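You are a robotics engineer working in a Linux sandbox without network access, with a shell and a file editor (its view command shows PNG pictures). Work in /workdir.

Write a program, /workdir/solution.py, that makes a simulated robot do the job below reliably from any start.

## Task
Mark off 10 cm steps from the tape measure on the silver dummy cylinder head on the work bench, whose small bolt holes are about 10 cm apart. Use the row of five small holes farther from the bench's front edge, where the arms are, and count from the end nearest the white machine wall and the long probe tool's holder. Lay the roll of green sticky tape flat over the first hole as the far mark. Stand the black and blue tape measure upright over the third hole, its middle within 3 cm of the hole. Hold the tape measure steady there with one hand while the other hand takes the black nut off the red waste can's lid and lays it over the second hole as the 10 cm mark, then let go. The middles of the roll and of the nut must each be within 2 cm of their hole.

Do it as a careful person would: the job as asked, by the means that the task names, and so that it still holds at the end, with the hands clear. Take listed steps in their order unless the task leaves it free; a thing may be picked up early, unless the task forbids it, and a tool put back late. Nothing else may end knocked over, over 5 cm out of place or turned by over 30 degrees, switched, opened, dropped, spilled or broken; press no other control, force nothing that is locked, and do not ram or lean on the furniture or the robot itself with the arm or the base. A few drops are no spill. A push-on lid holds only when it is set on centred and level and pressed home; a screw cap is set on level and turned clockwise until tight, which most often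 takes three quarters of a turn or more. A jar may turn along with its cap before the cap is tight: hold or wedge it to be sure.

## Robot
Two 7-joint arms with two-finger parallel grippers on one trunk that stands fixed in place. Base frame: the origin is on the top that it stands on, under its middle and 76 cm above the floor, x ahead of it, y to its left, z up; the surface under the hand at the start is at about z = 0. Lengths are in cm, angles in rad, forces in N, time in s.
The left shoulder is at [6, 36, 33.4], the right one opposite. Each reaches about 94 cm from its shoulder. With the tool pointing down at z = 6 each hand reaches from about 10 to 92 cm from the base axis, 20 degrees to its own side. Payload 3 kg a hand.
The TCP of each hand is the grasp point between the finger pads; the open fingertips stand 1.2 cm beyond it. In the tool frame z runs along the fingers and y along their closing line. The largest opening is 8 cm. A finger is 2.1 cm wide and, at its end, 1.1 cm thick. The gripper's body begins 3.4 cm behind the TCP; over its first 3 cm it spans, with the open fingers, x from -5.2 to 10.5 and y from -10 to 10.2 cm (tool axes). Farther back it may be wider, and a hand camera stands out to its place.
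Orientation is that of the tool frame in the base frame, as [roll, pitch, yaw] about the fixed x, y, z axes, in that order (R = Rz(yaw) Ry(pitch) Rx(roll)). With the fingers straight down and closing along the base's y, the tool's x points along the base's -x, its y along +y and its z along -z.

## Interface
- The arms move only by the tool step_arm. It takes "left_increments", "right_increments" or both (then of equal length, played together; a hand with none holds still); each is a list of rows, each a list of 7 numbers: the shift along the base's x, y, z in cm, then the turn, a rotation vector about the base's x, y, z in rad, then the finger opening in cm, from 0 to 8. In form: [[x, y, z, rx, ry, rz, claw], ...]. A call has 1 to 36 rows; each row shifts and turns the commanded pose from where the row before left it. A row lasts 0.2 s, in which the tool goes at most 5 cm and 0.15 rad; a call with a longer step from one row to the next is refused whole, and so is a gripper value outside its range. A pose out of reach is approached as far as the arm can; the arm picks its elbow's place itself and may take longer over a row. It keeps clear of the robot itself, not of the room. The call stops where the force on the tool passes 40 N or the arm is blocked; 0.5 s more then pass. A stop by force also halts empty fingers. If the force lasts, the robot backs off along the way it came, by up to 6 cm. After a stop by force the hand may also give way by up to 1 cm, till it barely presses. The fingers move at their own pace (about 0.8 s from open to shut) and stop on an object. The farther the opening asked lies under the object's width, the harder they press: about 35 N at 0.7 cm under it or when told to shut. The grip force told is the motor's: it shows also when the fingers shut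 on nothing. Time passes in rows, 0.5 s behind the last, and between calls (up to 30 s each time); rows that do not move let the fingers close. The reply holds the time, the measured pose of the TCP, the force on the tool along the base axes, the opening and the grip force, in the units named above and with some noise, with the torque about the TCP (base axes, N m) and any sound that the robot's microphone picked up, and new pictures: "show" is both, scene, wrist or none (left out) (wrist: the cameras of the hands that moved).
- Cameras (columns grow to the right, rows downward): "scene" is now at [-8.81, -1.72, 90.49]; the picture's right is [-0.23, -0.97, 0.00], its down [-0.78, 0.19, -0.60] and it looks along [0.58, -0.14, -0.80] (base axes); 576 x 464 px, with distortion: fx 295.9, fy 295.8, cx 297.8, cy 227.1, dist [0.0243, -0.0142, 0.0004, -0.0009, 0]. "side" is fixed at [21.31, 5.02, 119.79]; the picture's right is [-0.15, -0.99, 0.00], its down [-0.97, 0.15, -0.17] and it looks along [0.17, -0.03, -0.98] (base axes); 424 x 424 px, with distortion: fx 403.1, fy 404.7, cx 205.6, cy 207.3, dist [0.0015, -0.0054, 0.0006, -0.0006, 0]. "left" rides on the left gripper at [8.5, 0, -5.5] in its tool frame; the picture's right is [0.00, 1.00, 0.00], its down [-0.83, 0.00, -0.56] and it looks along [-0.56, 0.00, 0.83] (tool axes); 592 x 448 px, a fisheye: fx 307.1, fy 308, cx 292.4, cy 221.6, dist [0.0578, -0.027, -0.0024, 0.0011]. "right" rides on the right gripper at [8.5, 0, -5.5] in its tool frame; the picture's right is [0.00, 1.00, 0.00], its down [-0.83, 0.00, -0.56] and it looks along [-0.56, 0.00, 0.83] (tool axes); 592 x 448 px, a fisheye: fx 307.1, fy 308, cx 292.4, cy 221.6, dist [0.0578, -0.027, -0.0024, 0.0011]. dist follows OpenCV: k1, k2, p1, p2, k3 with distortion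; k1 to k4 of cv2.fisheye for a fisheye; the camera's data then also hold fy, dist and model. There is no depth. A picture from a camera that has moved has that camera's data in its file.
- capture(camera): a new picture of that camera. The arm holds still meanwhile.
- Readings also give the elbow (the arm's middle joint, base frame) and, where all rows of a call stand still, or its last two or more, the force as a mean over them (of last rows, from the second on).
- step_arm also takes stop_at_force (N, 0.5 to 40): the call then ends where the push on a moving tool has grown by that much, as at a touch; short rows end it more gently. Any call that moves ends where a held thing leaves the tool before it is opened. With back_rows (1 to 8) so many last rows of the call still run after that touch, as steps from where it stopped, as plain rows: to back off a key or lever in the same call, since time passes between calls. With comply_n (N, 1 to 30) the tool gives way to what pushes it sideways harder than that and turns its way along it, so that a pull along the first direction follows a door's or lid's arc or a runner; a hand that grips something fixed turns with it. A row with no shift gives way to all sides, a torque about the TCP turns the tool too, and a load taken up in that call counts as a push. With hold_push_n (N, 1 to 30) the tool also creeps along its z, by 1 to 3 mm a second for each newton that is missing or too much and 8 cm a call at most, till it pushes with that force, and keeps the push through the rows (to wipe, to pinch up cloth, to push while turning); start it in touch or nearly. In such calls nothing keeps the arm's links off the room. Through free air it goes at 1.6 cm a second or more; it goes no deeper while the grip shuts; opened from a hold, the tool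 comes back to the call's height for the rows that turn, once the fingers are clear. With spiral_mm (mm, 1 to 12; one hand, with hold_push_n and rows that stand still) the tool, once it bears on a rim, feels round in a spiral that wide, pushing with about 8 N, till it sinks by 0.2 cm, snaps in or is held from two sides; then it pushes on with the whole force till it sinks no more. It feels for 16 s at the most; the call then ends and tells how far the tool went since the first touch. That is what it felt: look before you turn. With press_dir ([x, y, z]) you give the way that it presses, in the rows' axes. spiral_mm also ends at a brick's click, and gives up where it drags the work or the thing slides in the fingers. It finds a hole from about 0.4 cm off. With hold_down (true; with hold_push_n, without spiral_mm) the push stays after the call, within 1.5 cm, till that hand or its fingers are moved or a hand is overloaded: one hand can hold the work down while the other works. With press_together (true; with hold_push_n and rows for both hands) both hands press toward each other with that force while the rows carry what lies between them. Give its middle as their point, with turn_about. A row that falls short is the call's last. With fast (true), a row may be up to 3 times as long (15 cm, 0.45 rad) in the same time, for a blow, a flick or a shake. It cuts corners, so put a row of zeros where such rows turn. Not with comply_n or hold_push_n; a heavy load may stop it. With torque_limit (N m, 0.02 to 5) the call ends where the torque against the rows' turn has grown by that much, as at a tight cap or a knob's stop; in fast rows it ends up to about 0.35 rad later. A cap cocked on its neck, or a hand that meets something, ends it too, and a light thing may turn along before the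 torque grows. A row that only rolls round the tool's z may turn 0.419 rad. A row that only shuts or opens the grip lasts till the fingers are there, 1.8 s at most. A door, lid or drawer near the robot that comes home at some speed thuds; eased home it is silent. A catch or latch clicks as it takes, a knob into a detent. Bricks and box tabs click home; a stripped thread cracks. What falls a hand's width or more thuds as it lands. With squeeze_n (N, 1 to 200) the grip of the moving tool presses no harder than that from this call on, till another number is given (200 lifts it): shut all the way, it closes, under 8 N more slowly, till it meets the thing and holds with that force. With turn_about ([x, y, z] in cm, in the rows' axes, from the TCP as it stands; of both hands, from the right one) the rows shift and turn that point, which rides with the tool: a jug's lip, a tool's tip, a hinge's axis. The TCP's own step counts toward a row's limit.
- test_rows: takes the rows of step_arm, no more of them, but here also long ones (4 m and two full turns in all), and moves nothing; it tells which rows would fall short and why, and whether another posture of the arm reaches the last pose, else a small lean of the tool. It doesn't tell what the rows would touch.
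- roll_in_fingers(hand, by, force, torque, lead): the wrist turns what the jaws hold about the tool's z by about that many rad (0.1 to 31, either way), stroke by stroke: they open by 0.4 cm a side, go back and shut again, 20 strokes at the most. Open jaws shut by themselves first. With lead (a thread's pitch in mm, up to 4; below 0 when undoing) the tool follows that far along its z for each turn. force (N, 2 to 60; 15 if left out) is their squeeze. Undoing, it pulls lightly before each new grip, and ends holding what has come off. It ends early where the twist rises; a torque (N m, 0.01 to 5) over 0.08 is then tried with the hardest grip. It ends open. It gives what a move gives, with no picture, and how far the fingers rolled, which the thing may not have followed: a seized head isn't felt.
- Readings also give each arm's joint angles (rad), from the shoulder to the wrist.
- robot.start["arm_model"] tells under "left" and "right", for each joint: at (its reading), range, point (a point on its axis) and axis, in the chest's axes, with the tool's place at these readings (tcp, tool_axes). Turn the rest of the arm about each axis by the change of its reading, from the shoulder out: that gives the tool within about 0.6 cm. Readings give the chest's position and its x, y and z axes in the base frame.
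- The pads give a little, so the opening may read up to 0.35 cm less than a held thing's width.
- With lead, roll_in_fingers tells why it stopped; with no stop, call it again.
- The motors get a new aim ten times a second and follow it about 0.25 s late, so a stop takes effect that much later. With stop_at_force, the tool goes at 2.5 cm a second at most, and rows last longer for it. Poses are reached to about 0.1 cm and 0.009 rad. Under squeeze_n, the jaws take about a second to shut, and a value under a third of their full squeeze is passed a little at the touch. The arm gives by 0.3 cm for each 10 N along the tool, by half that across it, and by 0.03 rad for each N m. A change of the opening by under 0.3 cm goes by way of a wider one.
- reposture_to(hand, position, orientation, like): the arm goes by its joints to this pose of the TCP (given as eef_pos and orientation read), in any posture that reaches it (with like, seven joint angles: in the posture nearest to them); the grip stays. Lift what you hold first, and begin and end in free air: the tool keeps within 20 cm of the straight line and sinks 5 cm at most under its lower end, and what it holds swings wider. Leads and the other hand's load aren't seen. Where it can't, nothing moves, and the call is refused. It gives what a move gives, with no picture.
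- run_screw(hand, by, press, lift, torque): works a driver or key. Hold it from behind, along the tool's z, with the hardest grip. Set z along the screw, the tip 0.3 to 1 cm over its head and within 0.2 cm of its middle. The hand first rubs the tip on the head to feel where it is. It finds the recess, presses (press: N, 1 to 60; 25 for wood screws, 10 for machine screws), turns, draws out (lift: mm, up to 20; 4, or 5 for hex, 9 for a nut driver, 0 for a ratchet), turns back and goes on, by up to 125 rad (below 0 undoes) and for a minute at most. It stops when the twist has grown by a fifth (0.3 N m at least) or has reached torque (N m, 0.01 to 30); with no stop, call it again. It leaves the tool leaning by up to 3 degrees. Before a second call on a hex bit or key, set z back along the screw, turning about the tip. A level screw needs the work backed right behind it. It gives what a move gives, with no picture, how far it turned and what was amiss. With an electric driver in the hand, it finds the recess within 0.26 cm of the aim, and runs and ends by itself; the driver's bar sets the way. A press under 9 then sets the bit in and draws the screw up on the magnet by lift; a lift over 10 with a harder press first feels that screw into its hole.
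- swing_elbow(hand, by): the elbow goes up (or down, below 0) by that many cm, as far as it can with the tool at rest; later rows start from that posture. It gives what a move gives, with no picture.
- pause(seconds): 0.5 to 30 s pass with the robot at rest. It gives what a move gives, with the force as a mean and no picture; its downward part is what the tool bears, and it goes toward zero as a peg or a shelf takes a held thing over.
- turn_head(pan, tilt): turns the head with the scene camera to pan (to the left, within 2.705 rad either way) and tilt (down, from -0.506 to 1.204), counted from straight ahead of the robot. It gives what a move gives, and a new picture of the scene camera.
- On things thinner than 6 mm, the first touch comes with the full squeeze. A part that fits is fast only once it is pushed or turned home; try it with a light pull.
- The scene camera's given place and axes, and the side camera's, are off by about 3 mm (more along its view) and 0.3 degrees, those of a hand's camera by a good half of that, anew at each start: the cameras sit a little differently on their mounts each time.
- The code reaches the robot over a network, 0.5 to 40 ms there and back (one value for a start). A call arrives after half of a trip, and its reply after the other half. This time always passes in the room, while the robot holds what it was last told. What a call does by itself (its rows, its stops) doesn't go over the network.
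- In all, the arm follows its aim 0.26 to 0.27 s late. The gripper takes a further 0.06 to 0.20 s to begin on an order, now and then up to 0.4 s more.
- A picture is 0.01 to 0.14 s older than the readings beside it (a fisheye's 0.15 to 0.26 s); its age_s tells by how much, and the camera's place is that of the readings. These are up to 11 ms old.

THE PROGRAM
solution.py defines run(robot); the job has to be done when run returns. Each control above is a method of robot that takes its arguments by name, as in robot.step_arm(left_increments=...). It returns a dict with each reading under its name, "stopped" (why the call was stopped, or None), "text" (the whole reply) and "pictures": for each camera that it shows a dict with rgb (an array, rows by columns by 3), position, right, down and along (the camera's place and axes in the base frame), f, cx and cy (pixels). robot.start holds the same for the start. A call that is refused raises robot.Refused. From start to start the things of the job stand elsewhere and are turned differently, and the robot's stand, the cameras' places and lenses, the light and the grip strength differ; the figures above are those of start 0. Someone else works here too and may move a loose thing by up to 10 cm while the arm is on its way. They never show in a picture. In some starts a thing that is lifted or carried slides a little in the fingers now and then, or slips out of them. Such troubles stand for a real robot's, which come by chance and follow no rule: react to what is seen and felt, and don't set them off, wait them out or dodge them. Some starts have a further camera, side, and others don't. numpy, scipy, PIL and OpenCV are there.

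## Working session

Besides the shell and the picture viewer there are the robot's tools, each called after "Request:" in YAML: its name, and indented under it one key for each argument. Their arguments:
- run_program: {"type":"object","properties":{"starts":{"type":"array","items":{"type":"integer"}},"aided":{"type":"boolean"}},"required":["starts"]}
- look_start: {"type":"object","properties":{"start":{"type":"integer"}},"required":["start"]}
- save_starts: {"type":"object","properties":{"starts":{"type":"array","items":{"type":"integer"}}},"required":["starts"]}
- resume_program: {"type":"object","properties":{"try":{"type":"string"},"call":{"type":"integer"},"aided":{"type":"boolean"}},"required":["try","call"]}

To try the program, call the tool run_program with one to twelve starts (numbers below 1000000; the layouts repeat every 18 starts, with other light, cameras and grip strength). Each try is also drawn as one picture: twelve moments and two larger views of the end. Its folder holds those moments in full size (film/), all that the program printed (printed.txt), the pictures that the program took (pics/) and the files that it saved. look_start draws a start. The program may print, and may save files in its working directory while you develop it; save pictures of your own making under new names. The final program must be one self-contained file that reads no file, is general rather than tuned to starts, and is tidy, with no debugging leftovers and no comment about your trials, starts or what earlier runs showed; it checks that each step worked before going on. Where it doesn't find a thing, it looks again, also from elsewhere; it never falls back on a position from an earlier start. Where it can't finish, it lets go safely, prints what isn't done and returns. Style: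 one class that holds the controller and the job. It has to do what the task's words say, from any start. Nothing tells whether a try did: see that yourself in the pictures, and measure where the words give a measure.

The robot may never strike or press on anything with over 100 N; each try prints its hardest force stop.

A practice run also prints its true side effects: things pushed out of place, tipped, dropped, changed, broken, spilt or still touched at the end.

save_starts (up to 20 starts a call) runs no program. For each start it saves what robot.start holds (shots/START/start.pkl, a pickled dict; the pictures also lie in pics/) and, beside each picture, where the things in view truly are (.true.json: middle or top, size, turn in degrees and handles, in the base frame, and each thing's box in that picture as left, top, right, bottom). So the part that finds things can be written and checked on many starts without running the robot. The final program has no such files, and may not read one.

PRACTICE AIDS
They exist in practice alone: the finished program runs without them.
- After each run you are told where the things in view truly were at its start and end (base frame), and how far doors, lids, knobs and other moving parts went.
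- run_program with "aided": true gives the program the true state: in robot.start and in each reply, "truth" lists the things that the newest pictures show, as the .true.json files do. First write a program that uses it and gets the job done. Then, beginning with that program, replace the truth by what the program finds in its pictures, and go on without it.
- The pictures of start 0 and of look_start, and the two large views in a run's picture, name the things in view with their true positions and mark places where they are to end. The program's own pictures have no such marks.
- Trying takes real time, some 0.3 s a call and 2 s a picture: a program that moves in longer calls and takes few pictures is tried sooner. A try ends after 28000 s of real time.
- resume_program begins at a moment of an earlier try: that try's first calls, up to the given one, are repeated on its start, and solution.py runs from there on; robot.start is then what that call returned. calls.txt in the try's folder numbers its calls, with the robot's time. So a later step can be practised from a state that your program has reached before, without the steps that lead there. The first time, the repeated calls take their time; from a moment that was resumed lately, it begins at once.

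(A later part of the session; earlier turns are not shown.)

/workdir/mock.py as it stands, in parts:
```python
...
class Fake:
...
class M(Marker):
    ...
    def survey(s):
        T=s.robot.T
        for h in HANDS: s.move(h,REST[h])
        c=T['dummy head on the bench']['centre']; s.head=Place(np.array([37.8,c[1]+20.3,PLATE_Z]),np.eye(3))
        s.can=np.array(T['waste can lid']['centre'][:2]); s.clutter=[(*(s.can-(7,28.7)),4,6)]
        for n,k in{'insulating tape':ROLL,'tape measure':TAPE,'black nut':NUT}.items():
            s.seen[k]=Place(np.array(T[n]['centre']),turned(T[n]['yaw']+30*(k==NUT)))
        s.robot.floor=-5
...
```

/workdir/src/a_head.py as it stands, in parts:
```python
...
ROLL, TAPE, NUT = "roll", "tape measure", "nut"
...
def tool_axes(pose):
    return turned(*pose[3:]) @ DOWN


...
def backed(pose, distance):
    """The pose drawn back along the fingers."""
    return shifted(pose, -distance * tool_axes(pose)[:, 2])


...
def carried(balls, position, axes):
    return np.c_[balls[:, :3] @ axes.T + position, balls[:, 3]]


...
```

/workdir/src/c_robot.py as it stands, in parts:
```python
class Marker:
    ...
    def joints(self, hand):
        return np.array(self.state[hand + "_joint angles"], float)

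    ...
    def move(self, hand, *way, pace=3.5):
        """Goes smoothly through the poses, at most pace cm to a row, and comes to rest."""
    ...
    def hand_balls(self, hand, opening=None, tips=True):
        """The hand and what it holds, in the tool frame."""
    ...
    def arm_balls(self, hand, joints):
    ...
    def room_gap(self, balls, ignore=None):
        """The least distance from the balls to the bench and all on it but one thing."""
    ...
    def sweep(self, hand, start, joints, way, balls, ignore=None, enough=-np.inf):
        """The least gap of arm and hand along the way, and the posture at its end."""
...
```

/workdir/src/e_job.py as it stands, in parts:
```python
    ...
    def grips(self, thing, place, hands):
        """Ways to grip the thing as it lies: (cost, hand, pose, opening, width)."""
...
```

```bash
cd /workdir && cat mock.py dbg.py cam.py mont.py tab.py; python3 tab.py 0 1 2 3 4 5 6 7 8 9 10 11 12 13 14 15 16 17
```

```text
import sys, pickle, time, numpy as np, importlib.util
from cam import load
src=''.join(open(f'src/{f}.py').read() for f in('a_head','c_robot','e_job'))
exec(src)
class Fake:
    def __init__(s,i):
        s.start,_,s.T=load(i); s.m=None
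    def step_arm(s,left_increments=None,right_increments=None,stop_at_force=None):
        h='left' if left_increments else 'right'; m=s.m; q=m.joints(h); p=m.aim[h][:3].copy(); R=tool_axes(m.aim[h])
        for r in left_increments or right_increments:
            assert np.linalg.norm(r[:3])<=5 and np.linalg.norm(r[3:6])<=0.15,r
            p+=r[:3]; R=Rotation.from_rotvec(r[3:6]).as_matrix()@R
            q2=m.follow(h,q,pose_of(p,R))
            if q2 is None: print('   unreachable',p)
            else: q=q2
            if stop_at_force and p[2]<s.floor: break
        w=r[6] if r[6]>0 else s.w
        return {'stopped':'touch' if stop_at_force and p[2]<s.floor else None,h+'_eef_pos':p.tolist(),h+'_orientation':Rotation.from_matrix(R).as_euler('xyz').tolist(),h+'_joint angles':q.tolist(),h+'_gripper_width':w}
class M(Marker):
    verbose=True
    def survey(s):
        T=s.robot.T
        for h in HANDS: s.move(h,REST[h])
        c=T['dummy head on the bench']['centre']; s.head=Place(np.array([37.8,c[1]+20.3,PLATE_Z]),np.eye(3))
        s.can=np.array(T['waste can lid']['centre'][:2]); s.clutter=[(*(s.can-(7,28.7)),4,6)]
        for n,k in{'insulating tape':ROLL,'tape measure':TAPE,'black nut':NUT}.items():
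            s.seen[k]=Place(np.array(T[n]['centre']),turned(T[n]['yaw']+30*(k==NUT)))
        s.robot.floor=-5
    def sight(s,t,h): return s.seen.get(t)
    def plan_grasp(s,t,o):
        t0=time.time(); g=Marker.plan_grasp(s,t,o); s.robot.w=g.width
        s.robot.floor=g.pose[2] if t==NUT else -5
        body=s.hand_balls(g.hand,g.opening,tips=False)
        way,gap,q=s.route(g.hand,s.aim[g.hand],s.joints(g.hand),g.hover,s.hand_balls(g.hand,g.opening))
        g2,q=s.sweep(g.hand,g.hover,q,[g.pose],body,t)
        s.out.append(f'{t[:4]} {g.hand[0]}{np.round(g.pose[3:]).astype(int).tolist()} {gap:.1f}/{g2:.1f} {time.time()-t0:.0f}s'+(f' z{g.pose[2]:.2f}' if t==NUT else '')); return g
    def plan_landing(s,h,t,spot,y):
        t0=time.time(); p,way=Marker.plan_landing(s,h,t,spot,y); s.robot.floor=p[2]
        g,q=s.sweep(h,s.aim[h],s.joints(h),way,s.hand_balls(h)); g2,q=s.sweep(h,way[-1],q,[p],s.hand_balls(h,tips=False))
        s.out.append(f'-> y{p[3]:.0f} top{max(w[2] for w in way):.0f} {g:.1f}/{g2:.1f} {time.time()-t0:.0f}s |'); return p,way
if __name__=='__main__':
  for i in map(int,sys.argv[1:]):
    f=Fake(i); m=M(f); f.m=m; m.out=[]; f.floor=-5
    try: m.run()
    except Exception as e:
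        if not isinstance(e,(GiveUp,Trouble)): raise
        m.out.append('FAIL '+str(e))
    print(i,*m.out,flush=True)
from mock import *
i=int(sys.argv[1])
class D(M):
    def plan_landing(s,h,t,spot,y):
        try: return M.plan_landing(s,h,t,spot,y)
        except Trouble:
            print(s.out, s.aim, s.held)
            _, (middle, axes), width = s.held[h]
            upright = pose_of(spot, axes.T); print(upright)
            for yaw in y[:5]:
                pose = np.r_[spot + HALF[t][2] * UP, yaw, upright[4:]]; pose = shifted(pose, -tool_axes(pose) @ middle); hover = shifted(pose, 3.0 * UP)
                way,gap,q=s.route(h,s.aim[h],s.joints(h),hover)
                b=carried(s.hand_balls(h),s.aim[h][:3],tool_axes(s.aim[h])); b2=carried(s.hand_balls(h,tips=False),pose[:3],tool_axes(pose))
                print(np.round(pose,1),gap,'start',s.room_gap(b),'end',s.room_gap(b2),ball_gap(b2,s.other_arm(h)), q is not None and ball_gap(s.arm_balls(h,q),s.other_arm(h)))
            raise SystemExit
f=Fake(i); m=D(f); f.m=m; m.out=[]; f.floor=-5; m.run()
import numpy as np, cv2, pickle, json, glob
class View:
    def __init__(s,p):
        s.rgb=p.get('rgb'); s.pos=np.array(p['position'],float)
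        s.R=np.array([p['right'],p['down'],p['along']],float)
        s.fx=p['f']; s.fy=p.get('fy',p['f']); s.cx=p['cx']; s.cy=p['cy']
        s.d=np.array(p.get('dist',[0]*5),float); s.fish=p.get('model')=='fisheye'
        s.K=np.array([[s.fx,0,s.cx],[0,s.fy,s.cy],[0,0,1]])
    def proj(s,P):
        P=np.asarray(P,float); c=(P-s.pos)@s.R.T
        x,y,z=c[...,0],c[...,1],c[...,2]
        if s.fish:
            r=np.hypot(x,y)+1e-9; t=np.arctan2(r,z); k=s.d
            td=t*(1+k[0]*t**2+k[1]*t**4+k[2]*t**6+k[3]*t**8)
            u,v=x/r*td,y/r*td
        else:
            a,b=x/z,y/z; r2=a*a+b*b; k1,k2,p1,p2,k3=s.d
            g=1+k1*r2+k2*r2**2+k3*r2**3
            u=a*g+2*p1*a*b+p2*(r2+2*a*a); v=b*g+p1*(r2+2*b*b)+2*p2*a*b
        return np.stack([u*s.fx+s.cx,v*s.fy+s.cy],-1)
    def ray(s,uv):
        uv=np.asarray(uv,float).reshape(-1,1,2)
        n=(cv2.fisheye.undistortPoints(uv,s.K,s.d) if s.fish else cv2.undistortPoints(uv,s.K,s.d)).reshape(-1,2)
        d=np.c_[n,np.ones(len(n))]@s.R
        return d/np.linalg.norm(d,axis=1,keepdims=True)
    def on(s,uv,val,ax=2):
        d=s.ray(uv); return s.pos+d*((val-s.pos[ax])/d[:,ax])[:,None]
    def ortho(s,x0,x1,y0,y1,z,res):
        # rows: x from x1 down to x0; columns: y from y1 down to y0
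        X,Y=np.meshgrid(np.arange(x1,x0,-res),np.arange(y1,y0,-res),indexing='ij')
        uv=s.proj(np.stack([X,Y,np.full_like(X,z)],-1)).astype(np.float32)
        return cv2.remap(s.rgb,uv[...,0],uv[...,1],cv2.INTER_CUBIC)
def load(i):
    s=pickle.load(open(f'shots/{i}/start.pkl','rb'))
    T={}
    for f in glob.glob(f'shots/{i}/pics/*.true.json'):
        for t in json.load(open(f))['things']: T[t['name']]=t
    return s,{k:View(p) for k,p in s['pictures'].items()},T
def loadpic(png):
    p=json.load(open(png[:-4]+'.json')); p['rgb']=cv2.imread(png)[...,::-1].copy(); return View(p)
def grid(im,x1,y1,res,step=10):
    im=im.copy()
    for x in range(-100,150,step):
        r=int(round((x1-x)/res))
        if 0<=r<im.shape[0]: im[r,::3]=(255,255,0); cv2.putText(im,str(x),(2,r-2),0,0.45,(255,255,0),1)
    for y in range(-100,100,step):
        c=int(round((y1-y)/res))
        if 0<=c<im.shape[1]: im[::3,c]=(255,255,0); cv2.putText(im,str(y),(c+2,12),0,0.45,(255,255,0),1)
    return im
import sys, cv2, numpy as np
def mont(files,out,cols=3,scale=1.0,crop=None,labels=None):
    ims=[]
    for i,f in enumerate(files):
        im=cv2.imread(f) if isinstance(f,str) else f
        if crop: im=im[crop[1]:crop[3],crop[0]:crop[2]]
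        im=cv2.resize(im,None,fx=scale,fy=scale,interpolation=cv2.INTER_CUBIC if scale>1 else cv2.INTER_AREA).copy()
        if labels: cv2.putText(im,str(labels[i]),(4,16),0,0.55,(0,255,255),2)
        ims.append(im)
    h=max(i.shape[0] for i in ims); w=max(i.shape[1] for i in ims)
    rows=(len(ims)+cols-1)//cols
    M=np.zeros((rows*h,cols*w,3),np.uint8)
    for k,i in enumerate(ims): M[k//cols*h:k//cols*h+i.shape[0],k%cols*w:k%cols*w+i.shape[1]]=i
    cv2.imwrite(out,M)
import pickle, json, glob, numpy as np,sys
for i in map(int,sys.argv[1:]):
    s=pickle.load(open(f'shots/{i}/start.pkl','rb'))
    T={}
    for f in glob.glob(f'shots/{i}/pics/*.true.json'):
        for t in json.load(open(f))['things']: T[t['name']]=t
    print('==',i,list(s['pictures']),s['left_eef_pos'],s['left_orientation'],s['right_eef_pos'],s['right_orientation'],s['head pan, tilt'],s['chest position'],s['chest axes'][0])
    for n,t in T.items():
        if 'probe tool' in n and 'multi' not in n or 'seat' in n: continue
        print('    ',n,t['centre'],t.get('size'),t.get('yaw'),t.get('tilt'),t.get('foot_top_z'))
== 0 ['scene', 'right', 'left', 'side'] [52.54, 16.4, 42.34] [3.142, 0.0, 3.141] [47.14, -23.62, 48.7] [3.141, 0.0, 3.141] [-0.236, 0.929] [-0.0, -0.01, 33.41] [1.0, 0.0, 0.0]
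     insulating tape [46.1, 14.3, 1.0] [6.2, 6.2, 1.9] -45.0 0 [0.0, 1.9]
     dummy head on the bench [33.0, -31.7, 8.3] [46.8, 23.6, 8.8] -90.0 0 [3.9, 12.7]
     tape measure [55.8, -15.9, 3.3] [7.2, 3.2, 6.7] -90.0 1 [0.0, 6.7]
     black nut [46.1, 31.4, 26.4] [1.9, 1.6, 0.8] -65.0 0 [26.0, 26.8]
     waste can lid [45.0, 32.7, 27.5] None None None None
     red waste can [45.0, 33.2, 13.7] [21.6, 16.6, 27.4] -90.0 0 [0.0, 27.4]
     multi-probe tool [23.1, 18.5, 21.4] [42.4, 5.7, 15.5] -90.0 0 [13.6, 29.1]
     steel oil pot [38.0, 4.0, 3.0] [8.0, 7.8, 6.0] -90.0 0 [0.0, 6.0]
== 1 ['scene', 'right', 'left', 'side'] [40.92, 3.5, 50.48] [3.142, 0.0, -3.141] [54.58, -34.05, 40.77] [-3.14, 0.0, 3.142] [-0.237, 1.122] [-0.0, -0.01, 33.4] [1.0, 0.0, 0.0]
     insulating tape [59.4, -1.2, 1.0] [6.2, 6.2, 1.9] 159.0 0 [0.0, 1.9]
     dummy head on the bench [33.0, -31.7, 8.3] [46.8, 23.6, 8.8] -90.0 0 [3.9, 12.7]
     tape measure [58.9, -19.3, 3.3] [7.2, 3.2, 6.7] -90.0 1 [0.0, 6.7]
     black nut [48.1, 28.5, 26.4] [1.9, 1.6, 0.8] -65.0 0 [26.0, 26.8]
     waste can lid [47.0, 29.8, 27.5] None None None None
     multi-probe tool [23.1, 18.5, 21.4] [42.4, 5.7, 15.5] -90.0 0 [13.6, 29.1]
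     setting bar [50.0, -30.9, 0.8] [44.0, 4.0, 1.6] -89.0 0 [0.0, 1.6]
     silver nut [57.0, -53.9, 0.8] [1.9, 1.6, 0.8] -90.0 0 [0.4, 1.2]
     head bolt [40.0, -61.8, 7.7] [1.9, 1.9, 14.2] 2.0 0 [0.6, 14.8]
== 2 ['scene', 'right', 'left', 'side'] [52.23, 18.19, 47.51] [-3.142, 0.0, 3.141] [52.71, -30.28, 50.2] [-3.141, 0.0, 3.141] [-0.059, 1.122] [0.01, -0.0, 33.41] [1.0, 0.0, 0.0]
     insulating tape [58.5, 20.6, 1.0] [6.2, 6.2, 1.9] -125.0 0 [0.0, 1.9]
     dummy head on the bench [33.0, -21.7, 8.3] [46.8, 23.6, 8.8] -90.0 0 [3.9, 12.7]
     tape measure [59.7, -29.4, 3.3] [7.2, 3.2, 6.7] -90.0 1 [0.0, 6.7]
     black nut [46.2, 41.4, 26.4] [1.9, 1.6, 0.8] -65.0 0 [26.0, 26.8]
     waste can lid [45.1, 42.7, 27.5] None None None None
     multi-probe tool [23.1, 28.5, 21.4] [42.4, 5.7, 15.5] -90.0 0 [13.6, 29.1]
     red waste can [45.1, 43.2, 13.7] [21.6, 16.6, 27.4] -90.0 0 [0.0, 27.4]
== 3 ['scene', 'right', 'left', 'side'] [53.29, 16.22, 43.35] [3.141, 0.0, -3.141] [55.96, -37.65, 49.26] [-3.141, 0.0, 3.141] [-0.119, 1.018] [0.0, 0.01, 33.4] [1.0, 0.0, 0.0]
     insulating tape [55.2, 19.6, 1.0] [6.2, 6.2, 1.9] 176.0 0 [0.0, 1.9]
     dummy head on the bench [33.0, -26.7, 8.3] [46.8, 23.6, 8.8] -90.0 0 [3.9, 12.7]
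     tape measure [55.2, -19.2, 3.3] [7.2, 3.2, 6.7] -90.0 1 [0.0, 6.7]
     black nut [48.1, 35.0, 26.4] [1.9, 1.6, 0.8] -65.0 0 [26.0, 26.8]
     waste can lid [47.0, 36.3, 27.5] None None None None
     red waste can [47.0, 36.8, 13.7] [21.6, 16.6, 27.4] -90.0 0 [0.0, 27.4]
     multi-probe tool [23.1, 23.5, 21.4] [42.4, 5.7, 15.5] -90.0 0 [13.6, 29.1]
     steel oil pot [40.0, 7.6, 3.0] [8.0, 7.8, 6.0] -90.0 0 [0.0, 6.0]
== 4 ['scene', 'right', 'left', 'side'] [46.17, 14.86, 45.52] [3.141, 0.0, 3.141] [48.5, -27.59, 46.22] [3.142, 0.0, 3.141] [0.075, 1.08] [0.0, 0.03, 33.4] [1.0, 0.0, 0.0]
     insulating tape [58.9, 10.0, 1.0] [6.2, 6.2, 1.9] 79.0 0 [0.0, 1.9]
     dummy head on the bench [33.0, -21.7, 8.3] [46.8, 23.6, 8.8] -90.0 0 [3.9, 12.7]
     tape measure [59.4, -12.9, 3.3] [7.2, 3.2, 6.7] -90.0 1 [0.0, 6.7]
     black nut [48.1, 39.6, 26.4] [1.9, 1.6, 0.8] -65.0 0 [26.0, 26.8]
     waste can lid [47.0, 40.9, 27.5] None None None None
     multi-probe tool [23.1, 28.5, 21.4] [42.4, 5.7, 15.5] -90.0 0 [13.6, 29.1]
     red waste can [47.0, 41.4, 13.7] [21.6, 16.6, 27.4] -90.0 0 [0.0, 27.4]
     steel oil pot [40.0, 12.2, 3.0] [8.0, 7.8, 6.0] -90.0 0 [0.0, 6.0]
     fourth probe [22.0, 18.9, 8.5] None None None None
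     fifth probe [22.0, 9.3, 8.5] None None None None
== 5 ['scene', 'right', 'left', 'side'] [45.7, 16.34, 50.33] [3.141, 0.0, -3.141] [56.79, -29.04, 47.58] [-3.141, 0.0, 3.142] [-0.237, 1.136] [-0.01, -0.0, 33.4] [1.0, -0.0002, 0.0]
     insulating tape [49.9, 15.2, 1.0] [6.2, 6.2, 1.9] 120.0 0 [0.0, 1.9]
     dummy head on the bench [33.0, -26.7, 8.3] [46.8, 23.6, 8.8] -90.0 0 [3.9, 12.7]
     tape measure [60.5, -13.4, 3.3] [7.2, 3.2, 6.7] -90.0 1 [0.0, 6.7]
     black nut [48.1, 33.0, 26.4] [1.9, 1.6, 0.8] -65.0 0 [26.0, 26.8]
     waste can lid [47.0, 34.3, 27.5] None None None None
     multi-probe tool [23.1, 23.5, 21.4] [42.4, 5.7, 15.5] -90.0 0 [13.6, 29.1]
     red waste can [47.0, 34.8, 13.7] [21.6, 16.6, 27.4] -90.0 0 [0.0, 27.4]
== 6 ['scene', 'right', 'left', 'side'] [45.23, 17.55, 39.8] [3.141, 0.0, 3.141] [47.65, -22.78, 41.28] [-3.142, 0.0, 3.142] [-0.239, 1.045] [0.0, 0.02, 33.4] [1.0, 0.0, 0.0]
     insulating tape [54.0, 7.7, 1.0] [6.2, 6.2, 1.9] 48.0 0 [0.0, 1.9]
     dummy head on the bench [33.0, -26.7, 8.3] [46.8, 23.6, 8.8] -90.0 0 [3.9, 12.7]
     tape measure [59.8, -11.1, 3.3] [7.2, 3.2, 6.7] -90.0 1 [0.0, 6.7]
     black nut [48.1, 32.0, 26.4] [1.9, 1.6, 0.8] -65.0 0 [26.0, 26.8]
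     waste can lid [47.0, 33.3, 27.5] None None None None
     multi-probe tool [23.1, 23.5, 21.4] [42.4, 5.7, 15.5] -90.0 0 [13.6, 29.1]
     red waste can [47.0, 33.8, 13.7] [21.6, 16.6, 27.4] -90.0 0 [0.0, 27.4]
     fourth probe [22.0, 13.9, 8.5] None None None None
     third probe [22.0, 23.5, 8.5] None None None None
     sponge [35.0, 14.6, 1.6] None None None None
     steel oil pot [40.0, 4.6, 3.0] [8.0, 7.8, 6.0] -90.0 0 [0.0, 6.0]
     setting bar [50.0, -27.4, 0.8] [44.0, 4.0, 1.6] -89.0 0 [0.0, 1.6]
== 7 ['scene', 'right', 'left', 'side'] [46.12, 15.06, 43.27] [-3.141, 0.0, 3.142] [52.89, -33.91, 49.5] [-3.142, 0.0, -3.142] [-0.188, 1.155] [0.01, 0.02, 33.42] [1.0, -0.0002, 0.0]
     insulating tape [47.8, 16.3, 1.0] [6.2, 6.2, 1.9] -79.0 0 [0.0, 1.9]
     dummy head on the bench [33.0, -26.7, 8.3] [46.8, 23.6, 8.8] -90.0 0 [3.9, 12.7]
     tape measure [58.9, -31.1, 3.3] [7.2, 3.2, 6.7] -90.0 1 [0.0, 6.7]
     black nut [48.1, 34.3, 26.4] [1.9, 1.6, 0.8] -65.0 0 [26.0, 26.8]
     waste can lid [47.0, 35.6, 27.5] None None None None
     multi-probe tool [23.1, 23.5, 21.4] [42.4, 5.7, 15.5] -90.0 0 [13.6, 29.1]
     red waste can [47.0, 36.1, 13.7] [21.6, 16.6, 27.4] -90.0 0 [0.0, 27.4]
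     steel oil pot [40.0, 7.0, 3.0] [8.0, 7.8, 6.0] -90.0 0 [0.0, 6.0]
     fourth probe [22.0, 13.9, 8.5] None None None None
     third probe [22.0, 23.5, 8.5] None None None None
     sponge [35.0, 17.0, 1.6] None None None None
     fifth probe [22.0, 4.3, 8.5] None None None None
== 8 ['scene', 'right', 'left', 'side'] [47.2, 11.18, 43.64] [-3.142, 0.0, -3.141] [48.97, -43.79, 46.26] [3.142, 0.0, 3.142] [-0.161, 1.075] [-0.0, 0.01, 33.39] [1.0, 0.0, 0.0]
     insulating tape [59.8, 5.1, 1.0] [6.2, 6.2, 1.9] -94.0 0 [0.0, 1.9]
     dummy head on the bench [33.0, -26.7, 8.3] [46.8, 23.6, 8.8] -90.0 0 [3.9, 12.7]
     tape measure [58.4, -37.2, 3.3] [7.2, 3.2, 6.7] -90.0 1 [0.0, 6.7]
     black nut [48.1, 34.8, 26.4] [1.9, 1.6, 0.8] -65.0 0 [26.0, 26.8]
     waste can lid [47.0, 36.1, 27.5] None None None None
     multi-probe tool [23.1, 23.5, 21.4] [42.4, 5.7, 15.5] -90.0 0 [13.6, 29.1]
     head bolt [30.0, -56.8, 7.7] [1.9, 1.9, 14.2] -44.0 0 [0.6, 14.8]
     red waste can [47.0, 36.6, 13.7] [21.6, 16.6, 27.4] -90.0 0 [0.0, 27.4]
     steel oil pot [40.0, 7.4, 3.0] [8.0, 7.8, 6.0] -90.0 0 [0.0, 6.0]
     fourth probe [22.0, 13.9, 8.5] None None None None
     fifth probe [22.0, 4.3, 8.5] None None None None
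== 9 ['scene', 'right', 'left', 'side'] [47.4, 10.39, 41.05] [-3.141, 0.0, 3.142] [50.69, -33.31, 48.91] [-3.142, 0.0, 3.142] [-0.101, 0.913] [0.01, -0.01, 33.4] [1.0, 0.0, 0.0]
     insulating tape [52.6, 10.0, 1.0] [6.2, 6.2, 1.9] 68.0 0 [0.0, 1.9]
     dummy head on the bench [33.0, -26.7, 8.3] [46.8, 23.6, 8.8] -90.0 0 [3.9, 12.7]
     tape measure [60.1, -38.0, 3.3] [7.2, 3.2, 6.7] -90.0 1 [0.0, 6.7]
     black nut [48.1, 33.5, 26.4] [1.9, 1.6, 0.8] -65.0 0 [26.0, 26.8]
     waste can lid [47.0, 34.8, 27.5] None None None None
     multi-probe tool [23.1, 23.5, 21.4] [42.4, 5.7, 15.5] -90.0 0 [13.6, 29.1]
     red waste can [47.0, 35.3, 13.7] [21.6, 16.6, 27.4] -90.0 0 [0.0, 27.4]
     steel oil pot [40.0, 6.1, 3.0] [8.0, 7.8, 6.0] -90.0 0 [0.0, 6.0]
     fourth probe [22.0, 13.9, 8.5] None None None None
     sponge [35.0, 16.1, 1.6] None None None None
     fifth probe [22.0, 4.3, 8.5] None None None None
     third probe [22.0, 23.5, 8.5] None None None None
== 10 ['scene', 'right', 'left', 'side'] [45.26, 17.44, 49.83] [3.141, 0.0, -3.142] [59.73, -26.46, 42.9] [3.141, 0.0, -3.142] [0.063, 1.108] [0.0, -0.01, 33.39] [1.0, 0.0, 0.0]
     insulating tape [52.8, 23.8, 1.0] [6.2, 6.2, 1.9] -16.0 0 [0.0, 1.9]
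     dummy head on the bench [33.0, -21.7, 8.3] [46.8, 23.6, 8.8] -90.0 0 [3.9, 12.7]
     tape measure [58.8, -12.5, 3.3] [7.2, 3.2, 6.7] -90.0 1 [0.0, 6.7]
     black nut [48.1, 38.7, 26.4] [1.9, 1.6, 0.8] -65.0 0 [26.0, 26.8]
     waste can lid [47.0, 40.0, 27.5] None None None None
     multi-probe tool [23.1, 28.5, 21.4] [42.4, 5.7, 15.5] -90.0 0 [13.6, 29.1]
     setting bar [50.0, -20.7, 0.8] [44.0, 4.0, 1.6] -89.0 0 [0.0, 1.6]
     red waste can [47.0, 40.5, 13.7] [21.6, 16.6, 27.4] -90.0 0 [0.0, 27.4]
== 11 ['scene', 'right', 'left', 'side'] [40.45, 7.13, 50.28] [-3.142, 0.0, 3.141] [42.34, -32.49, 41.59] [3.141, 0.0, -3.141] [-0.236, 0.913] [-0.0, 0.01, 33.4] [1.0, 0.0, 0.0]
     insulating tape [52.9, 6.1, 1.0] [6.2, 6.2, 1.9] 102.0 0 [0.0, 1.9]
     dummy head on the bench [33.0, -26.7, 8.3] [46.8, 23.6, 8.8] -90.0 0 [3.9, 12.7]
     tape measure [56.5, -37.6, 3.3] [7.2, 3.2, 6.7] -90.0 1 [0.0, 6.7]
     black nut [48.1, 32.8, 26.4] [1.9, 1.6, 0.8] -65.0 0 [26.0, 26.8]
     waste can lid [47.0, 34.1, 27.5] None None None None
     multi-probe tool [23.1, 23.5, 21.4] [42.4, 5.7, 15.5] -90.0 0 [13.6, 29.1]
     head bolt [25.0, -56.8, 7.7] [1.9, 1.9, 14.2] -67.0 0 [0.6, 14.8]
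     setting bar [50.0, -26.6, 0.8] [44.0, 4.0, 1.6] -89.0 0 [0.0, 1.6]
== 12 ['scene', 'right', 'left', 'side'] [45.74, 16.21, 40.31] [3.141, 0.0, -3.141] [49.67, -22.91, 48.7] [3.141, 0.0, 3.141] [0.012, 1.15] [0.01, -0.02, 33.39] [1.0, 0.0, 0.0]
     insulating tape [54.6, 20.5, 1.0] [6.2, 6.2, 1.9] 163.0 0 [0.0, 1.9]
     dummy head on the bench [33.0, -21.7, 8.3] [46.8, 23.6, 8.8] -90.0 0 [3.9, 12.7]
     tape measure [59.6, -26.4, 3.3] [7.2, 3.2, 6.7] -90.0 1 [0.0, 6.7]
     black nut [48.1, 39.3, 26.4] [1.9, 1.6, 0.8] -65.0 0 [26.0, 26.8]
     waste can lid [47.0, 40.6, 27.5] None None None None
     multi-probe tool [23.1, 28.5, 21.4] [42.4, 5.7, 15.5] -90.0 0 [13.6, 29.1]
     red waste can [47.0, 41.1, 13.7] [21.6, 16.6, 27.4] -90.0 0 [0.0, 27.4]
     steel oil pot [40.0, 12.0, 3.0] [8.0, 7.8, 6.0] -90.0 0 [0.0, 6.0]
     fourth probe [22.0, 18.9, 8.5] None None None None
     fifth probe [22.0, 9.3, 8.5] None None None None
     sponge [35.0, 22.0, 1.6] None None None None
     third probe [22.0, 28.5, 8.5] None None None None
== 13 ['scene', 'right', 'left', 'side'] [47.08, 11.69, 46.62] [-3.142, 0.0, 3.141] [54.41, -25.56, 40.73] [-3.141, 0.0, -3.141] [-0.058, 0.899] [-0.01, -0.01, 33.39] [1.0, -0.0002, 0.0]
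     insulating tape [47.1, 20.3, 1.0] [6.2, 6.2, 1.9] -5.0 0 [0.0, 1.9]
     dummy head on the bench [33.0, -26.7, 8.3] [46.8, 23.6, 8.8] -90.0 0 [3.9, 12.7]
     tape measure [58.0, -14.1, 3.3] [7.2, 3.2, 6.7] -90.0 1 [0.0, 6.7]
     black nut [48.1, 36.4, 26.4] [1.9, 1.6, 0.8] -65.0 0 [26.0, 26.8]
     waste can lid [47.0, 37.7, 27.5] None None None None
     multi-probe tool [23.1, 23.5, 21.4] [42.4, 5.7, 15.5] -90.0 0 [13.6, 29.1]
     setting bar [50.0, -23.0, 0.8] [44.0, 4.0, 1.6] -89.0 0 [0.0, 1.6]
     red waste can [47.0, 38.2, 13.7] [21.6, 16.6, 27.4] -90.0 0 [0.0, 27.4]
     silver nut [57.0, -46.0, 0.8] [1.9, 1.6, 0.8] -90.0 0 [0.4, 1.2]
     steel oil pot [40.0, 9.0, 3.0] [8.0, 7.8, 6.0] -90.0 0 [0.0, 6.0]
== 14 ['scene', 'right', 'left', 'side'] [55.29, 8.73, 46.81] [-3.141, 0.0, 3.141] [44.66, -35.52, 39.92] [-3.138, -0.002, -3.141] [-0.234, 0.89] [0.01, -0.01, 33.39] [1.0, 0.0, 0.0]
     insulating tape [53.4, 16.5, 1.0] [6.2, 6.2, 1.9] -48.0 0 [0.0, 1.9]
     dummy head on the bench [33.0, -26.7, 8.3] [46.8, 23.6, 8.8] -90.0 0 [3.9, 12.7]
     tape measure [55.2, -32.8, 3.3] [7.2, 3.2, 6.7] -90.0 1 [0.0, 6.7]
     black nut [48.1, 32.1, 26.4] [1.9, 1.6, 0.8] -65.0 0 [26.0, 26.8]
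     waste can lid [47.0, 33.4, 27.5] None None None None
     head bolt [25.0, -56.8, 7.7] [1.9, 1.9, 14.2] -67.0 0 [0.6, 14.8]
     setting bar [50.0, -27.3, 0.8] [44.0, 4.0, 1.6] -89.0 0 [0.0, 1.6]
     silver nut [57.0, -50.3, 0.8] [1.9, 1.6, 0.8] -90.0 0 [0.4, 1.2]
     red waste can [47.0, 33.9, 13.7] [21.6, 16.6, 27.4] -90.0 0 [0.0, 27.4]
     steel dowel [65.0, -38.3, 0.6] [1.0, 1.0, 1.2] -90.0 0 [0.0, 1.2]
     multi-probe tool [23.1, 23.5, 21.4] [42.4, 5.7, 15.5] -90.0 0 [13.6, 29.1]
== 15 ['scene', 'right', 'left', 'side'] [48.41, 3.26, 41.11] [3.141, 0.0, 3.142] [42.5, -30.65, 39.51] [3.141, 0.0, 3.142] [-0.347, 1.131] [0.01, -0.01, 33.41] [1.0, -0.0002, 0.0]
     insulating tape [49.2, 1.3, 1.0] [6.2, 6.2, 1.9] 75.0 0 [0.0, 1.9]
     dummy head on the bench [33.0, -31.7, 8.3] [46.8, 23.6, 8.8] -90.0 0 [3.9, 12.7]
     tape measure [60.8, -29.9, 3.3] [7.2, 3.2, 6.7] -90.0 1 [0.0, 6.7]
     black nut [48.1, 27.5, 26.4] [1.9, 1.6, 0.8] -65.0 0 [26.0, 26.8]
     waste can lid [47.0, 28.8, 27.5] None None None None
     multi-probe tool [23.1, 18.5, 21.4] [42.4, 5.7, 15.5] -90.0 0 [13.6, 29.1]
     red waste can [47.0, 29.3, 13.7] [21.6, 16.6, 27.4] -90.0 0 [0.0, 27.4]
     setting bar [50.0, -31.9, 0.8] [44.0, 4.0, 1.6] -89.0 0 [0.0, 1.6]
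     steel oil pot [40.0, 0.1, 3.0] [8.0, 7.8, 6.0] -90.0 0 [0.0, 6.0]
     fifth probe [22.0, -0.7, 8.5] None None None None
     sponge [35.0, 10.1, 1.6] None None None None
     fourth probe [22.0, 8.9, 8.5] None None None None
     head bolt [40.0, -61.8, 7.7] [1.9, 1.9, 14.2] 2.0 0 [0.6, 14.8]
== 16 ['scene', 'right', 'left', 'side'] [47.5, 9.91, 46.64] [-3.141, 0.0, -3.142] [46.05, -32.48, 40.69] [-3.141, 0.0, -3.141] [-0.222, 0.885] [0.0, 0.0, 33.4] [1.0, 0.0, 0.0]
     insulating tape [58.6, 12.2, 1.0] [6.2, 6.2, 1.9] 118.0 0 [0.0, 1.9]
     dummy head on the bench [33.0, -26.7, 8.3] [46.8, 23.6, 8.8] -90.0 0 [3.9, 12.7]
     tape measure [58.1, -22.6, 3.3] [7.2, 3.2, 6.7] -90.0 1 [0.0, 6.7]
     black nut [48.1, 33.7, 26.4] [1.9, 1.6, 0.8] -65.0 0 [26.0, 26.8]
     waste can lid [47.0, 35.0, 27.5] None None None None
     multi-probe tool [23.1, 23.5, 21.4] [42.4, 5.7, 15.5] -90.0 0 [13.6, 29.1]
     head bolt [30.0, -56.8, 7.7] [1.9, 1.9, 14.2] -44.0 0 [0.6, 14.8]
     setting bar [50.0, -25.7, 0.8] [44.0, 4.0, 1.6] -89.0 0 [0.0, 1.6]
     red waste can [47.0, 35.5, 13.7] [21.6, 16.6, 27.4] -90.0 0 [0.0, 27.4]
     silver nut [57.0, -48.7, 0.8] [1.9, 1.6, 0.8] -90.0 0 [0.4, 1.2]
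== 17 ['scene', 'right', 'left', 'side'] [40.61, 6.06, 48.14] [-3.141, 0.0, 3.142] [49.53, -39.09, 44.8] [3.142, 0.0, -3.141] [-0.239, 1.107] [0.0, 0.01, 33.39] [1.0, 0.0, 0.0]
     insulating tape [45.6, 11.2, 1.0] [6.2, 6.2, 1.9] 170.0 0 [0.0, 1.9]
     dummy head on the bench [33.0, -31.7, 8.3] [46.8, 23.6, 8.8] -90.0 0 [3.9, 12.7]
     tape measure [60.8, -44.4, 3.3] [7.2, 3.2, 6.7] -90.0 1 [0.0, 6.7]
     black nut [48.1, 28.4, 26.4] [1.9, 1.6, 0.8] -65.0 0 [26.0, 26.8]
     waste can lid [47.0, 29.7, 27.5] None None None None
     multi-probe tool [23.1, 18.5, 21.4] [42.4, 5.7, 15.5] -90.0 0 [13.6, 29.1]
     head bolt [40.0, -61.8, 7.7] [1.9, 1.9, 14.2] 2.0 0 [0.6, 14.8]
     fourth probe [22.0, 8.9, 8.5] None None None None
     red waste can [47.0, 30.2, 13.7] [21.6, 16.6, 27.4] -90.0 0 [0.0, 27.4]
     fifth probe [22.0, -0.7, 8.5] None None None None
     setting bar [50.0, -31.0, 0.8] [44.0, 4.0, 1.6] -89.0 0 [0.0, 1.6]
```

View /workdir/start0/pics/000_scene.png

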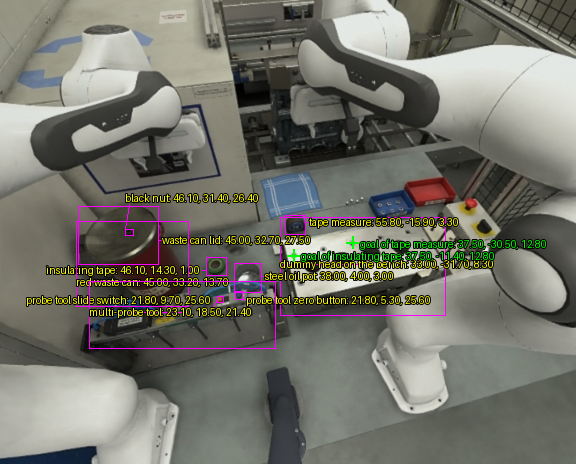

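```bash
cd /workdir && ls runs/* && cat runs/006_start0/printed.txt | cut -c1-400; cat base.py
```

```text
runs/002_start0:
calls.txt
film
film.png
pics
printed.txt
solution.py

runs/003_start17:
calls.txt
film
film.png
pics
printed.txt
solution.py

runs/004_start0:
calls.txt
film
film.png
pics
printed.txt
solution.py

runs/005_start4:
calls.txt
film
film.png
pics
printed.txt
solution.py

runs/006_start0:
calls.txt
film
film.png
pics
printed.txt
snap001.pkl
snap002.pkl
snap003.pkl
solution.py
  t2.5 left [41.0, 14.0, 43.0, 0.2, -9.9, -0.1] w7.98 F[-0.7, 0.6, 0.5] q4 2.176  []
  t4.6 right [40.9, -30.1, 42.0, 0.2, -10.1, 0.2] w8.0 F[-0.3, 0.0, 0.8] q4 2.337  []
   see roll [46.1, 14.3, 1.0] -45.0 0 t 4.6
   see tape measure [55.8, -15.9, 3.3] -90.0 1 t 4.6
   see nut [46.1, 31.4, 26.4] -65.0 0 t 4.6
  t14.3 left [41.0, 14.0, 43.0, 0.2, -9.9, -0.1] w7.98 F[0.0, 0.0, 0.3] q4 2.176  []
  t21.0 right [44.7, 1.9, 18.5, 67.3, 4.9, -0.1] w8.0 F[-0.4, -0.8, -0.5] q4 2.302  ['right hand out of reach, approached as far as the arm can: row 17 (row 17: the arm would meet the other arm; short by 0.6 cm and 0.017 rad)']
While trying to lay the roll over the first hole: the right hand fell short of its goal.
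  t24.8 left [41.0, 14.0, 43.0, 0.2, -9.9, -0.1] w7.98 F[-0.1, 0.2, 0.1] q4 2.176  []
  t25.6 right [44.7, 1.8, 18.5, 67.2, 5.0, -0.0] w8.0 F[-0.7, 0.6, 0.2] q4 2.302  ['right hand out of reach, approached as far as the arm can: row 1 (row 1: the arm would meet the other arm; short by 0.8 cm and 0.017 rad)']
While trying to lay the roll over the first hole: the right hand fell short of its goal.
  t30.1 left [41.0, 14.0, 43.0, 0.2, -9.9, -0.1] w7.98 F[0.1, 0.6, -0.5] q4 2.176  []
  t30.9 right [44.7, 1.8, 18.5, 67.2, 5.0, -0.0] w8.0 F[0.2, -0.5, 0.4] q4 2.302  ['right hand out of reach, approached as far as the arm can: row 1 (row 1: the arm would meet the other arm; short by 0.8 cm and 0.017 rad)']
While trying to lay the roll over the first hole: the right hand fell short of its goal.
  t35.8 left [41.0, 14.0, 43.0, 0.2, -9.9, -0.1] w7.98 F[0.0, 0.8, 0.3] q4 2.176  []
  t36.6 right [44.7, 1.8, 18.5, 67.2, 5.0, -0.0] w8.0 F[0.4, 0.2, -0.5] q4 2.302  ['right hand out of reach, approached as far as the arm can: row 1 (row 1: the arm would meet the other arm; short by 0.8 cm and 0.017 rad)']
While trying to lay the roll over the first hole: the right hand fell short of its goal.
  t41.5 left [41.0, 14.0, 43.0, 0.2, -9.9, -0.1] w7.98 F[-0.3, 0.9, -0.9] q4 2.176  []
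  t42.3 right [44.7, 1.8, 18.5, 67.2, 5.0, -0.0] w8.0 F[0.4, 0.0, 0.1] q4 2.302  ['right hand out of reach, approached as far as the arm can: row 1 (row 1: the arm would meet the other arm; short by 0.7 cm and 0.017 rad)']
While trying to lay the roll over the first hole: the right hand fell short of its goal.
  t47.1 left [41.0, 14.0, 43.0, 0.2, -9.9, -0.1] w7.98 F[-0.6, 0.7, -0.2] q4 2.176  []
  t47.9 right [44.7, 1.8, 18.5, 67.2, 5.0, -0.0] w8.0 F[0.6, -0.1, 0.5] q4 2.302  ['right hand out of reach, approached as far as the arm can: row 1 (row 1: the arm would meet the other arm; short by 0.7 cm and 0.017 rad)']
While trying to lay the roll over the first hole: the right hand fell short of its goal.
GIVEUP could not lay the roll over the first hole
END {'roll': [46.1, 14.3, 1.0], 'tape measure': [55.8, -15.9, 3.3], 'nut': [46.1, 31.4, 26.4]}
import numpy as np, cv2, pickle
from scipy.spatial.transform import Rotation as Rot
DOWN=np.diag([-1.,1.,-1.])
def ori(yaw=0,lean=0,side=0):
    # yaw about base z; lean>0: the fingers point away from the camera side
    return Rot.from_euler('z',yaw,degrees=True).as_matrix()@Rot.from_euler('x',side,degrees=True).as_matrix()@Rot.from_euler('y',-lean,degrees=True).as_matrix()@DOWN
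class B:
    def __init__(s,robot):
        s.r=robot; s.st=dict(robot.start); s.claw={'left':8,'right':8}; s.log=[]
    def upd(s,o):
        s.st.update(o); 
        if o.get('stopped'): print('STOP',o['stopped'])
        return o
    def pos(s,h): return np.array(s.st[h+'_eef_pos'])
    def R(s,h): return Rot.from_euler('xyz',s.st[h+'_orientation']).as_matrix()
    def rows(s,h,p,R,step=4,claw=None):
        if claw is not None: s.claw[h]=claw
        d=np.array(p,float)-s.pos(h); w=Rot.from_matrix((s.R(h) if R is None else R)@s.R(h).T).as_rotvec()
        n=int(max(1,np.ceil(np.linalg.norm(d)/step),np.ceil(np.linalg.norm(w)/0.13)))
        return [[*map(float,d/n),*map(float,w/n),s.claw[h]]]*n
    def go(s,h,p,R=None,step=4,claw=None,**k):
        rows=s.rows(h,p,R,step,claw)
        for i in range(0,len(rows),36):
            o=s.upd(s.r.step_arm(**{h+'_increments':rows[i:i+36]},**k))
        print(h,'->',np.round(p,1),'at',s.pos(h),'F',s.st[h+'_ft_force'],'q',s.st[h+'_joint angles'],'elb',s.st[h+'_elbow'],'w',s.st[h+'_gripper_width'],'t',s.st['t'])
        return o
    def cap(s,c):
        o=s.r.capture(camera=c); s.upd(o); return o
```

```bash
cd /workdir && cat > t8.py <<'E'
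from mock import *
f=Fake(0); m=M(f); f.m=m; m.out=[]; f.floor=-5
m.survey()
np.set_printoptions(precision=1,suppress=True,linewidth=150)
m.move('right',np.array([37.5,-30.5,30,90,20,0.]),np.array([37.5,-30.5,16.3,90,20,0.]))
print(m.joints('right'))
for lean in (0,5,10,15):
  for y in (-21,):
    m.move('left',np.array([37.5,y+8,30,-90,lean,0.]),np.array([37.5,y,12.7,-90,lean,0.]))
    L=carried(m.hand_balls('left',3.2),m.aim['left'][:3],tool_axes(m.aim['left'])); LA=m.arm_balls('left',m.joints('left'))
    R=carried(m.hand_balls('right',3.2),m.aim['right'][:3],tool_axes(m.aim['right'])); RA=m.arm_balls('right',m.joints('right'))
    for n,a,b in(('hh',L,R),('ha',L,RA),('ah',LA,R),('aa',LA,RA)):
        D=cdist(a[:,:3],b[:,:3])-a[:,3:]-b[:,3]; i,j=np.unravel_index(D.argmin(),D.shape); print(lean,n,round(D.min(),1),a[i],b[j])
    print('room',m.room_gap(carried(m.hand_balls('left',3.2,tips=False),m.aim['left'][:3],tool_axes(m.aim['left']))))
E
OMP_NUM_THREADS=1 python3 t8.py
```

```text
[ 0.7 -0.4 -0.7  3.   0.1  0.5 -1.7]
0 hh 1.7 [ 36.1 -25.9  20.1   0.4] [ 36.1 -27.4  22.1   0.4]
0 ha 1.6 [ 37.5 -21.   37.2   4.6] [ 29.6 -29.3  38.8   5.4]
0 ah 8.7 [ 36.  -16.9  33.4   5.2] [ 36.1 -28.4  24.9   0.4]
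0 aa 4.3 [ 27.  -15.4  33.4   5.4] [ 29.6 -29.3  38.8   5.4]
room 2.74604989415154
5 hh 1.9 [ 36.1 -25.2  20.5   0.4] [ 36.1 -27.4  22.1   0.4]
5 ha 3.2 [ 37.5 -18.9  37.1   4.6] [ 29.6 -29.3  38.8   5.4]
5 ah 9.9 [ 35.9 -15.1  33.    5.2] [ 36.1 -28.4  24.9   0.4]
5 aa 5.8 [ 26.8 -14.   32.9   5.4] [ 29.6 -29.3  38.8   5.4]
room 2.589580494319403
10 hh 2.3 [ 36.1 -24.5  20.8   0.4] [ 36.1 -27.4  22.1   0.4]
10 ha 4.9 [ 37.5 -16.7  36.8   4.6] [ 29.6 -29.3  38.8   5.4]
10 ah 11.1 [ 35.7 -13.4  32.4   5.2] [ 36.1 -28.4  24.9   0.4]
10 aa 7.3 [ 26.6 -12.6  32.2   5.4] [ 29.6 -29.3  38.8   5.4]
room 2.4337604602100913
15 hh 2.9 [ 36.1 -23.8  21.1   0.4] [ 36.1 -27.4  22.1   0.4]
15 ha 6.7 [ 37.5 -15.6  32.7   4.8] [ 29.6 -29.3  38.8   5.4]
15 ah 12.3 [ 35.5 -11.8  31.7   5.2] [ 36.1 -28.4  24.9   0.4]
15 aa 8.7 [ 26.4 -11.5  31.6   5.4] [ 29.6 -29.3  38.8   5.4]
room 2.2800190718185167
```

```bash
cd /workdir && cat > t9.py <<'E'
from mock import *
f=Fake(int(sys.argv[1])); m=M(f); f.m=m; m.out=[]; f.floor=-5
m.survey()
np.set_printoptions(precision=1,suppress=True,linewidth=150)
def worst(b,ign=None):
    g=[m.room_gap(x[None],ign) for x in b]; i=int(np.argmin(g)); return round(g[i],2),b[i]
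q0=m.joints('left')
for cost,hand,pose,op,w in m.grips(NUT,m.seen[NUT],['left']):
    axes=tool_axes(pose)
    body=carried(m.hand_balls(hand,op,tips=False),pose[:3],axes)
    g,q=m.sweep(hand,m.aim[hand],q0,[backed(pose,9),pose],m.hand_balls(hand,op,tips=False),NUT)
    print(round(cost,2),np.round(pose,2).tolist(),worst(body,NUT),q is not None and worst(m.arm_balls(hand,q)))
E
OMP_NUM_THREADS=1 python3 t9.py 0
```

```text
2.08 [46.01, 31.46, 27.69, -35.0, 8.0, 0.0] (1.81, array([37.8, 36.5, 32.6,  1.9])) (-0.2, array([13.8, 38.5, 65. ,  6.3]))
2.87 [46.3, 31.26, 27.84, -35.0, 8.0, 0.0] (1.95, array([38.1, 36.3, 32.8,  1.9])) (-0.14, array([14.1, 38.4, 65.1,  6.3]))
1.76 [45.72, 31.66, 27.56, -35.0, 8.0, 0.0] (1.68, array([37.5, 36.7, 32.5,  1.9])) (-0.3, array([16.6, 38.1, 62.4,  6.3]))
2.68 [46.1, 31.4, 27.8, -35.0, 0.0, 0.0] (1.84, array([44.6, 27.5, 29.5,  0.1])) (0.84, array([15.7, 37. , 65.8,  6.3]))
3.46 [46.39, 31.2, 27.95, -35.0, 0.0, 0.0] (1.87, array([44.9, 27.3, 29.6,  0.1])) (0.98, array([16. , 36.8, 65.9,  6.3]))
2.36 [45.81, 31.6, 27.67, -35.0, 0.0, 0.0] (1.8, array([44.3, 27.7, 29.4,  0.1])) (0.71, array([15.5, 37.1, 65.7,  6.3]))
3.05 [46.11, 31.51, 27.89, -95.0, 8.0, 0.0] (1.1, array([46.3, 41.1, 32.8,  1.9])) (-3.18, array([16. , 41. , 65.3,  6.3]))
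3.7 [46.08, 31.16, 28.0, -95.0, 8.0, 0.0] (1.44, array([46.3, 40.8, 32.9,  1.9])) (-3.03, array([16. , 40.8, 65.4,  6.3]))
2.87 [46.14, 31.86, 27.79, -95.0, 8.0, 0.0] (0.75, array([46.4, 41.5, 32.7,  1.9])) (-3.33, array([16. , 41.1, 65.3,  6.3]))
3.66 [46.1, 31.4, 28.0, -95.0, 0.0, 0.0] (1.75, array([50.1, 30. , 29.7,  0.1])) (-1.31, array([15.9, 39.1, 65.7,  6.3]))
4.3 [46.07, 31.05, 28.11, -95.0, 0.0, 0.0] (1.78, array([50.1, 29.7, 29.8,  0.1])) (-1.16, array([15.9, 39. , 65.7,  6.3]))
3.49 [46.13, 31.75, 27.91, -95.0, 0.0, 0.0] (1.63, array([46.3, 40.6, 34.1,  1.9])) (-1.46, array([16. , 39.3, 65.6,  6.3]))
4.24 [46.2, 31.45, 28.14, -155.0, 8.0, 0.0] (1.58, array([49. , 28.2, 29.7,  0.1])) (-4.03, array([15.2, 42.1, 68.1,  6.3]))
4.24 [45.88, 31.3, 28.09, -155.0, 8.0, 0.0] (1.59, array([48.7, 28.1, 29.6,  0.1])) (-4.06, array([15. , 42.3, 68.1,  6.3]))
4.72 [46.52, 31.59, 28.21, -155.0, 8.0, 0.0] (1.59, array([49.4, 28.4, 29.8,  0.1])) (-3.96, array([15.4, 41.9, 68.2,  6.3]))
4.03 [46.1, 31.4, 28.05, -155.0, 0.0, 0.0] (1.7, array([48.7, 28.1, 29.8,  0.1])) (-3.97, array([16.4, 41.8, 65.3,  6.3]))
4.02 [45.78, 31.25, 28.0, -155.0, 0.0, 0.0] (1.69, array([48.4, 28. , 29.7,  0.1])) (-4.09, array([16.1, 41.9, 65.2,  6.3]))
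4.52 [46.42, 31.55, 28.12, -155.0, 0.0, 0.0] (1.72, array([49.1, 28.3, 29.8,  0.1])) (-3.85, array([16.6, 41.6, 65.3,  6.3]))
3.38 [46.19, 31.34, 27.88, -215.0, 8.0, 0.0] (1.66, array([44.8, 27.3, 29.4,  0.1])) (-5.17, array([16.1, 43. , 67.8,  6.3]))
3.07 [45.9, 31.54, 27.75, -215.0, 8.0, 0.0] (1.63, array([44.6, 27.5, 29.3,  0.1])) (-5.49, array([15.9, 43.4, 67.7,  6.3]))
4.16 [46.48, 31.14, 28.03, -215.0, 8.0, 0.0] (1.69, array([45.1, 27.1, 29.6,  0.1])) (-4.78, array([16.3, 42.6, 67.9,  6.3]))
3.22 [46.1, 31.4, 27.8, -215.0, 0.0, 0.0] (1.84, array([44.6, 27.5, 29.5,  0.1])) (-7.22, array([17.2, 45.3, 64.2,  6.3]))
2.9 [45.81, 31.6, 27.67, -215.0, 0.0, 0.0] (1.8, array([44.3, 27.7, 29.4,  0.1])) (-6.99, array([17. , 45.7, 64. ,  6.3]))
4.0 [46.39, 31.2, 27.95, -215.0, 0.0, 0.0] (1.87, array([44.9, 27.3, 29.6,  0.1])) (-7.09, array([17.4, 44.9, 64.4,  6.3]))
3.81 [46.09, 31.29, 28.09, 85.0, 8.0, 0.0] (1.6, array([50.1, 29.7, 29.6,  0.1])) (6.29, array([15. , 31.6, 65.8,  6.3]))
3.65 [46.12, 31.64, 28.0, 85.0, 8.0, 0.0] (1.59, array([50.1, 30.1, 29.5,  0.1])) (6.15, array([15.1, 31.7, 65.8,  6.3]))
4.45 [46.06, 30.94, 28.2, 85.0, 8.0, 0.0] (1.62, array([50. , 29.4, 29.7,  0.1])) (6.43, array([15. , 31.4, 65.9,  6.3]))
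3.63 [46.1, 31.4, 28.0, 85.0, 0.0, 0.0] (1.75, array([50.1, 30. , 29.7,  0.1])) (4.82, array([15.2, 33. , 65.9,  6.3]))
3.46 [46.13, 31.75, 27.91, 85.0, 0.0, 0.0] (1.73, array([50.1, 30.4, 29.6,  0.1])) (4.67, array([15.3, 33.2, 65.9,  6.3]))
4.27 [46.07, 31.05, 28.11, 85.0, 0.0, 0.0] (1.78, array([50.1, 29.7, 29.8,  0.1])) (4.97, array([15.1, 32.9, 65.9,  6.3]))
3.45 [46.0, 31.35, 28.04, 25.0, 8.0, 0.0] (1.6, array([46.6, 27.1, 29.6,  0.1])) (3.69, array([16.3, 34.1, 62.8,  6.3]))
3.64 [46.32, 31.5, 28.04, 25.0, 8.0, 0.0] (1.62, array([46.9, 27.3, 29.6,  0.1])) (3.63, array([16.7, 34.2, 62.8,  6.3]))
3.76 [45.68, 31.21, 28.07, 25.0, 8.0, 0.0] (1.59, array([46.3, 27. , 29.6,  0.1])) (3.75, array([16. , 34.1, 62.8,  6.3]))
3.64 [46.1, 31.4, 28.05, 25.0, 0.0, 0.0] (1.7, array([48.7, 28.1, 29.8,  0.1])) (2.77, array([15.4, 35.1, 66. ,  6.3]))
4.13 [46.42, 31.55, 28.12, 25.0, 0.0, 0.0] (1.72, array([49.1, 28.3, 29.8,  0.1])) (2.7, array([15.7, 35.1, 66. ,  6.3]))
3.63 [45.78, 31.25, 28.0, 25.0, 0.0, 0.0] (1.69, array([48.4, 28. , 29.7,  0.1])) (2.84, array([15.1, 35. , 65.9,  6.3]))
```

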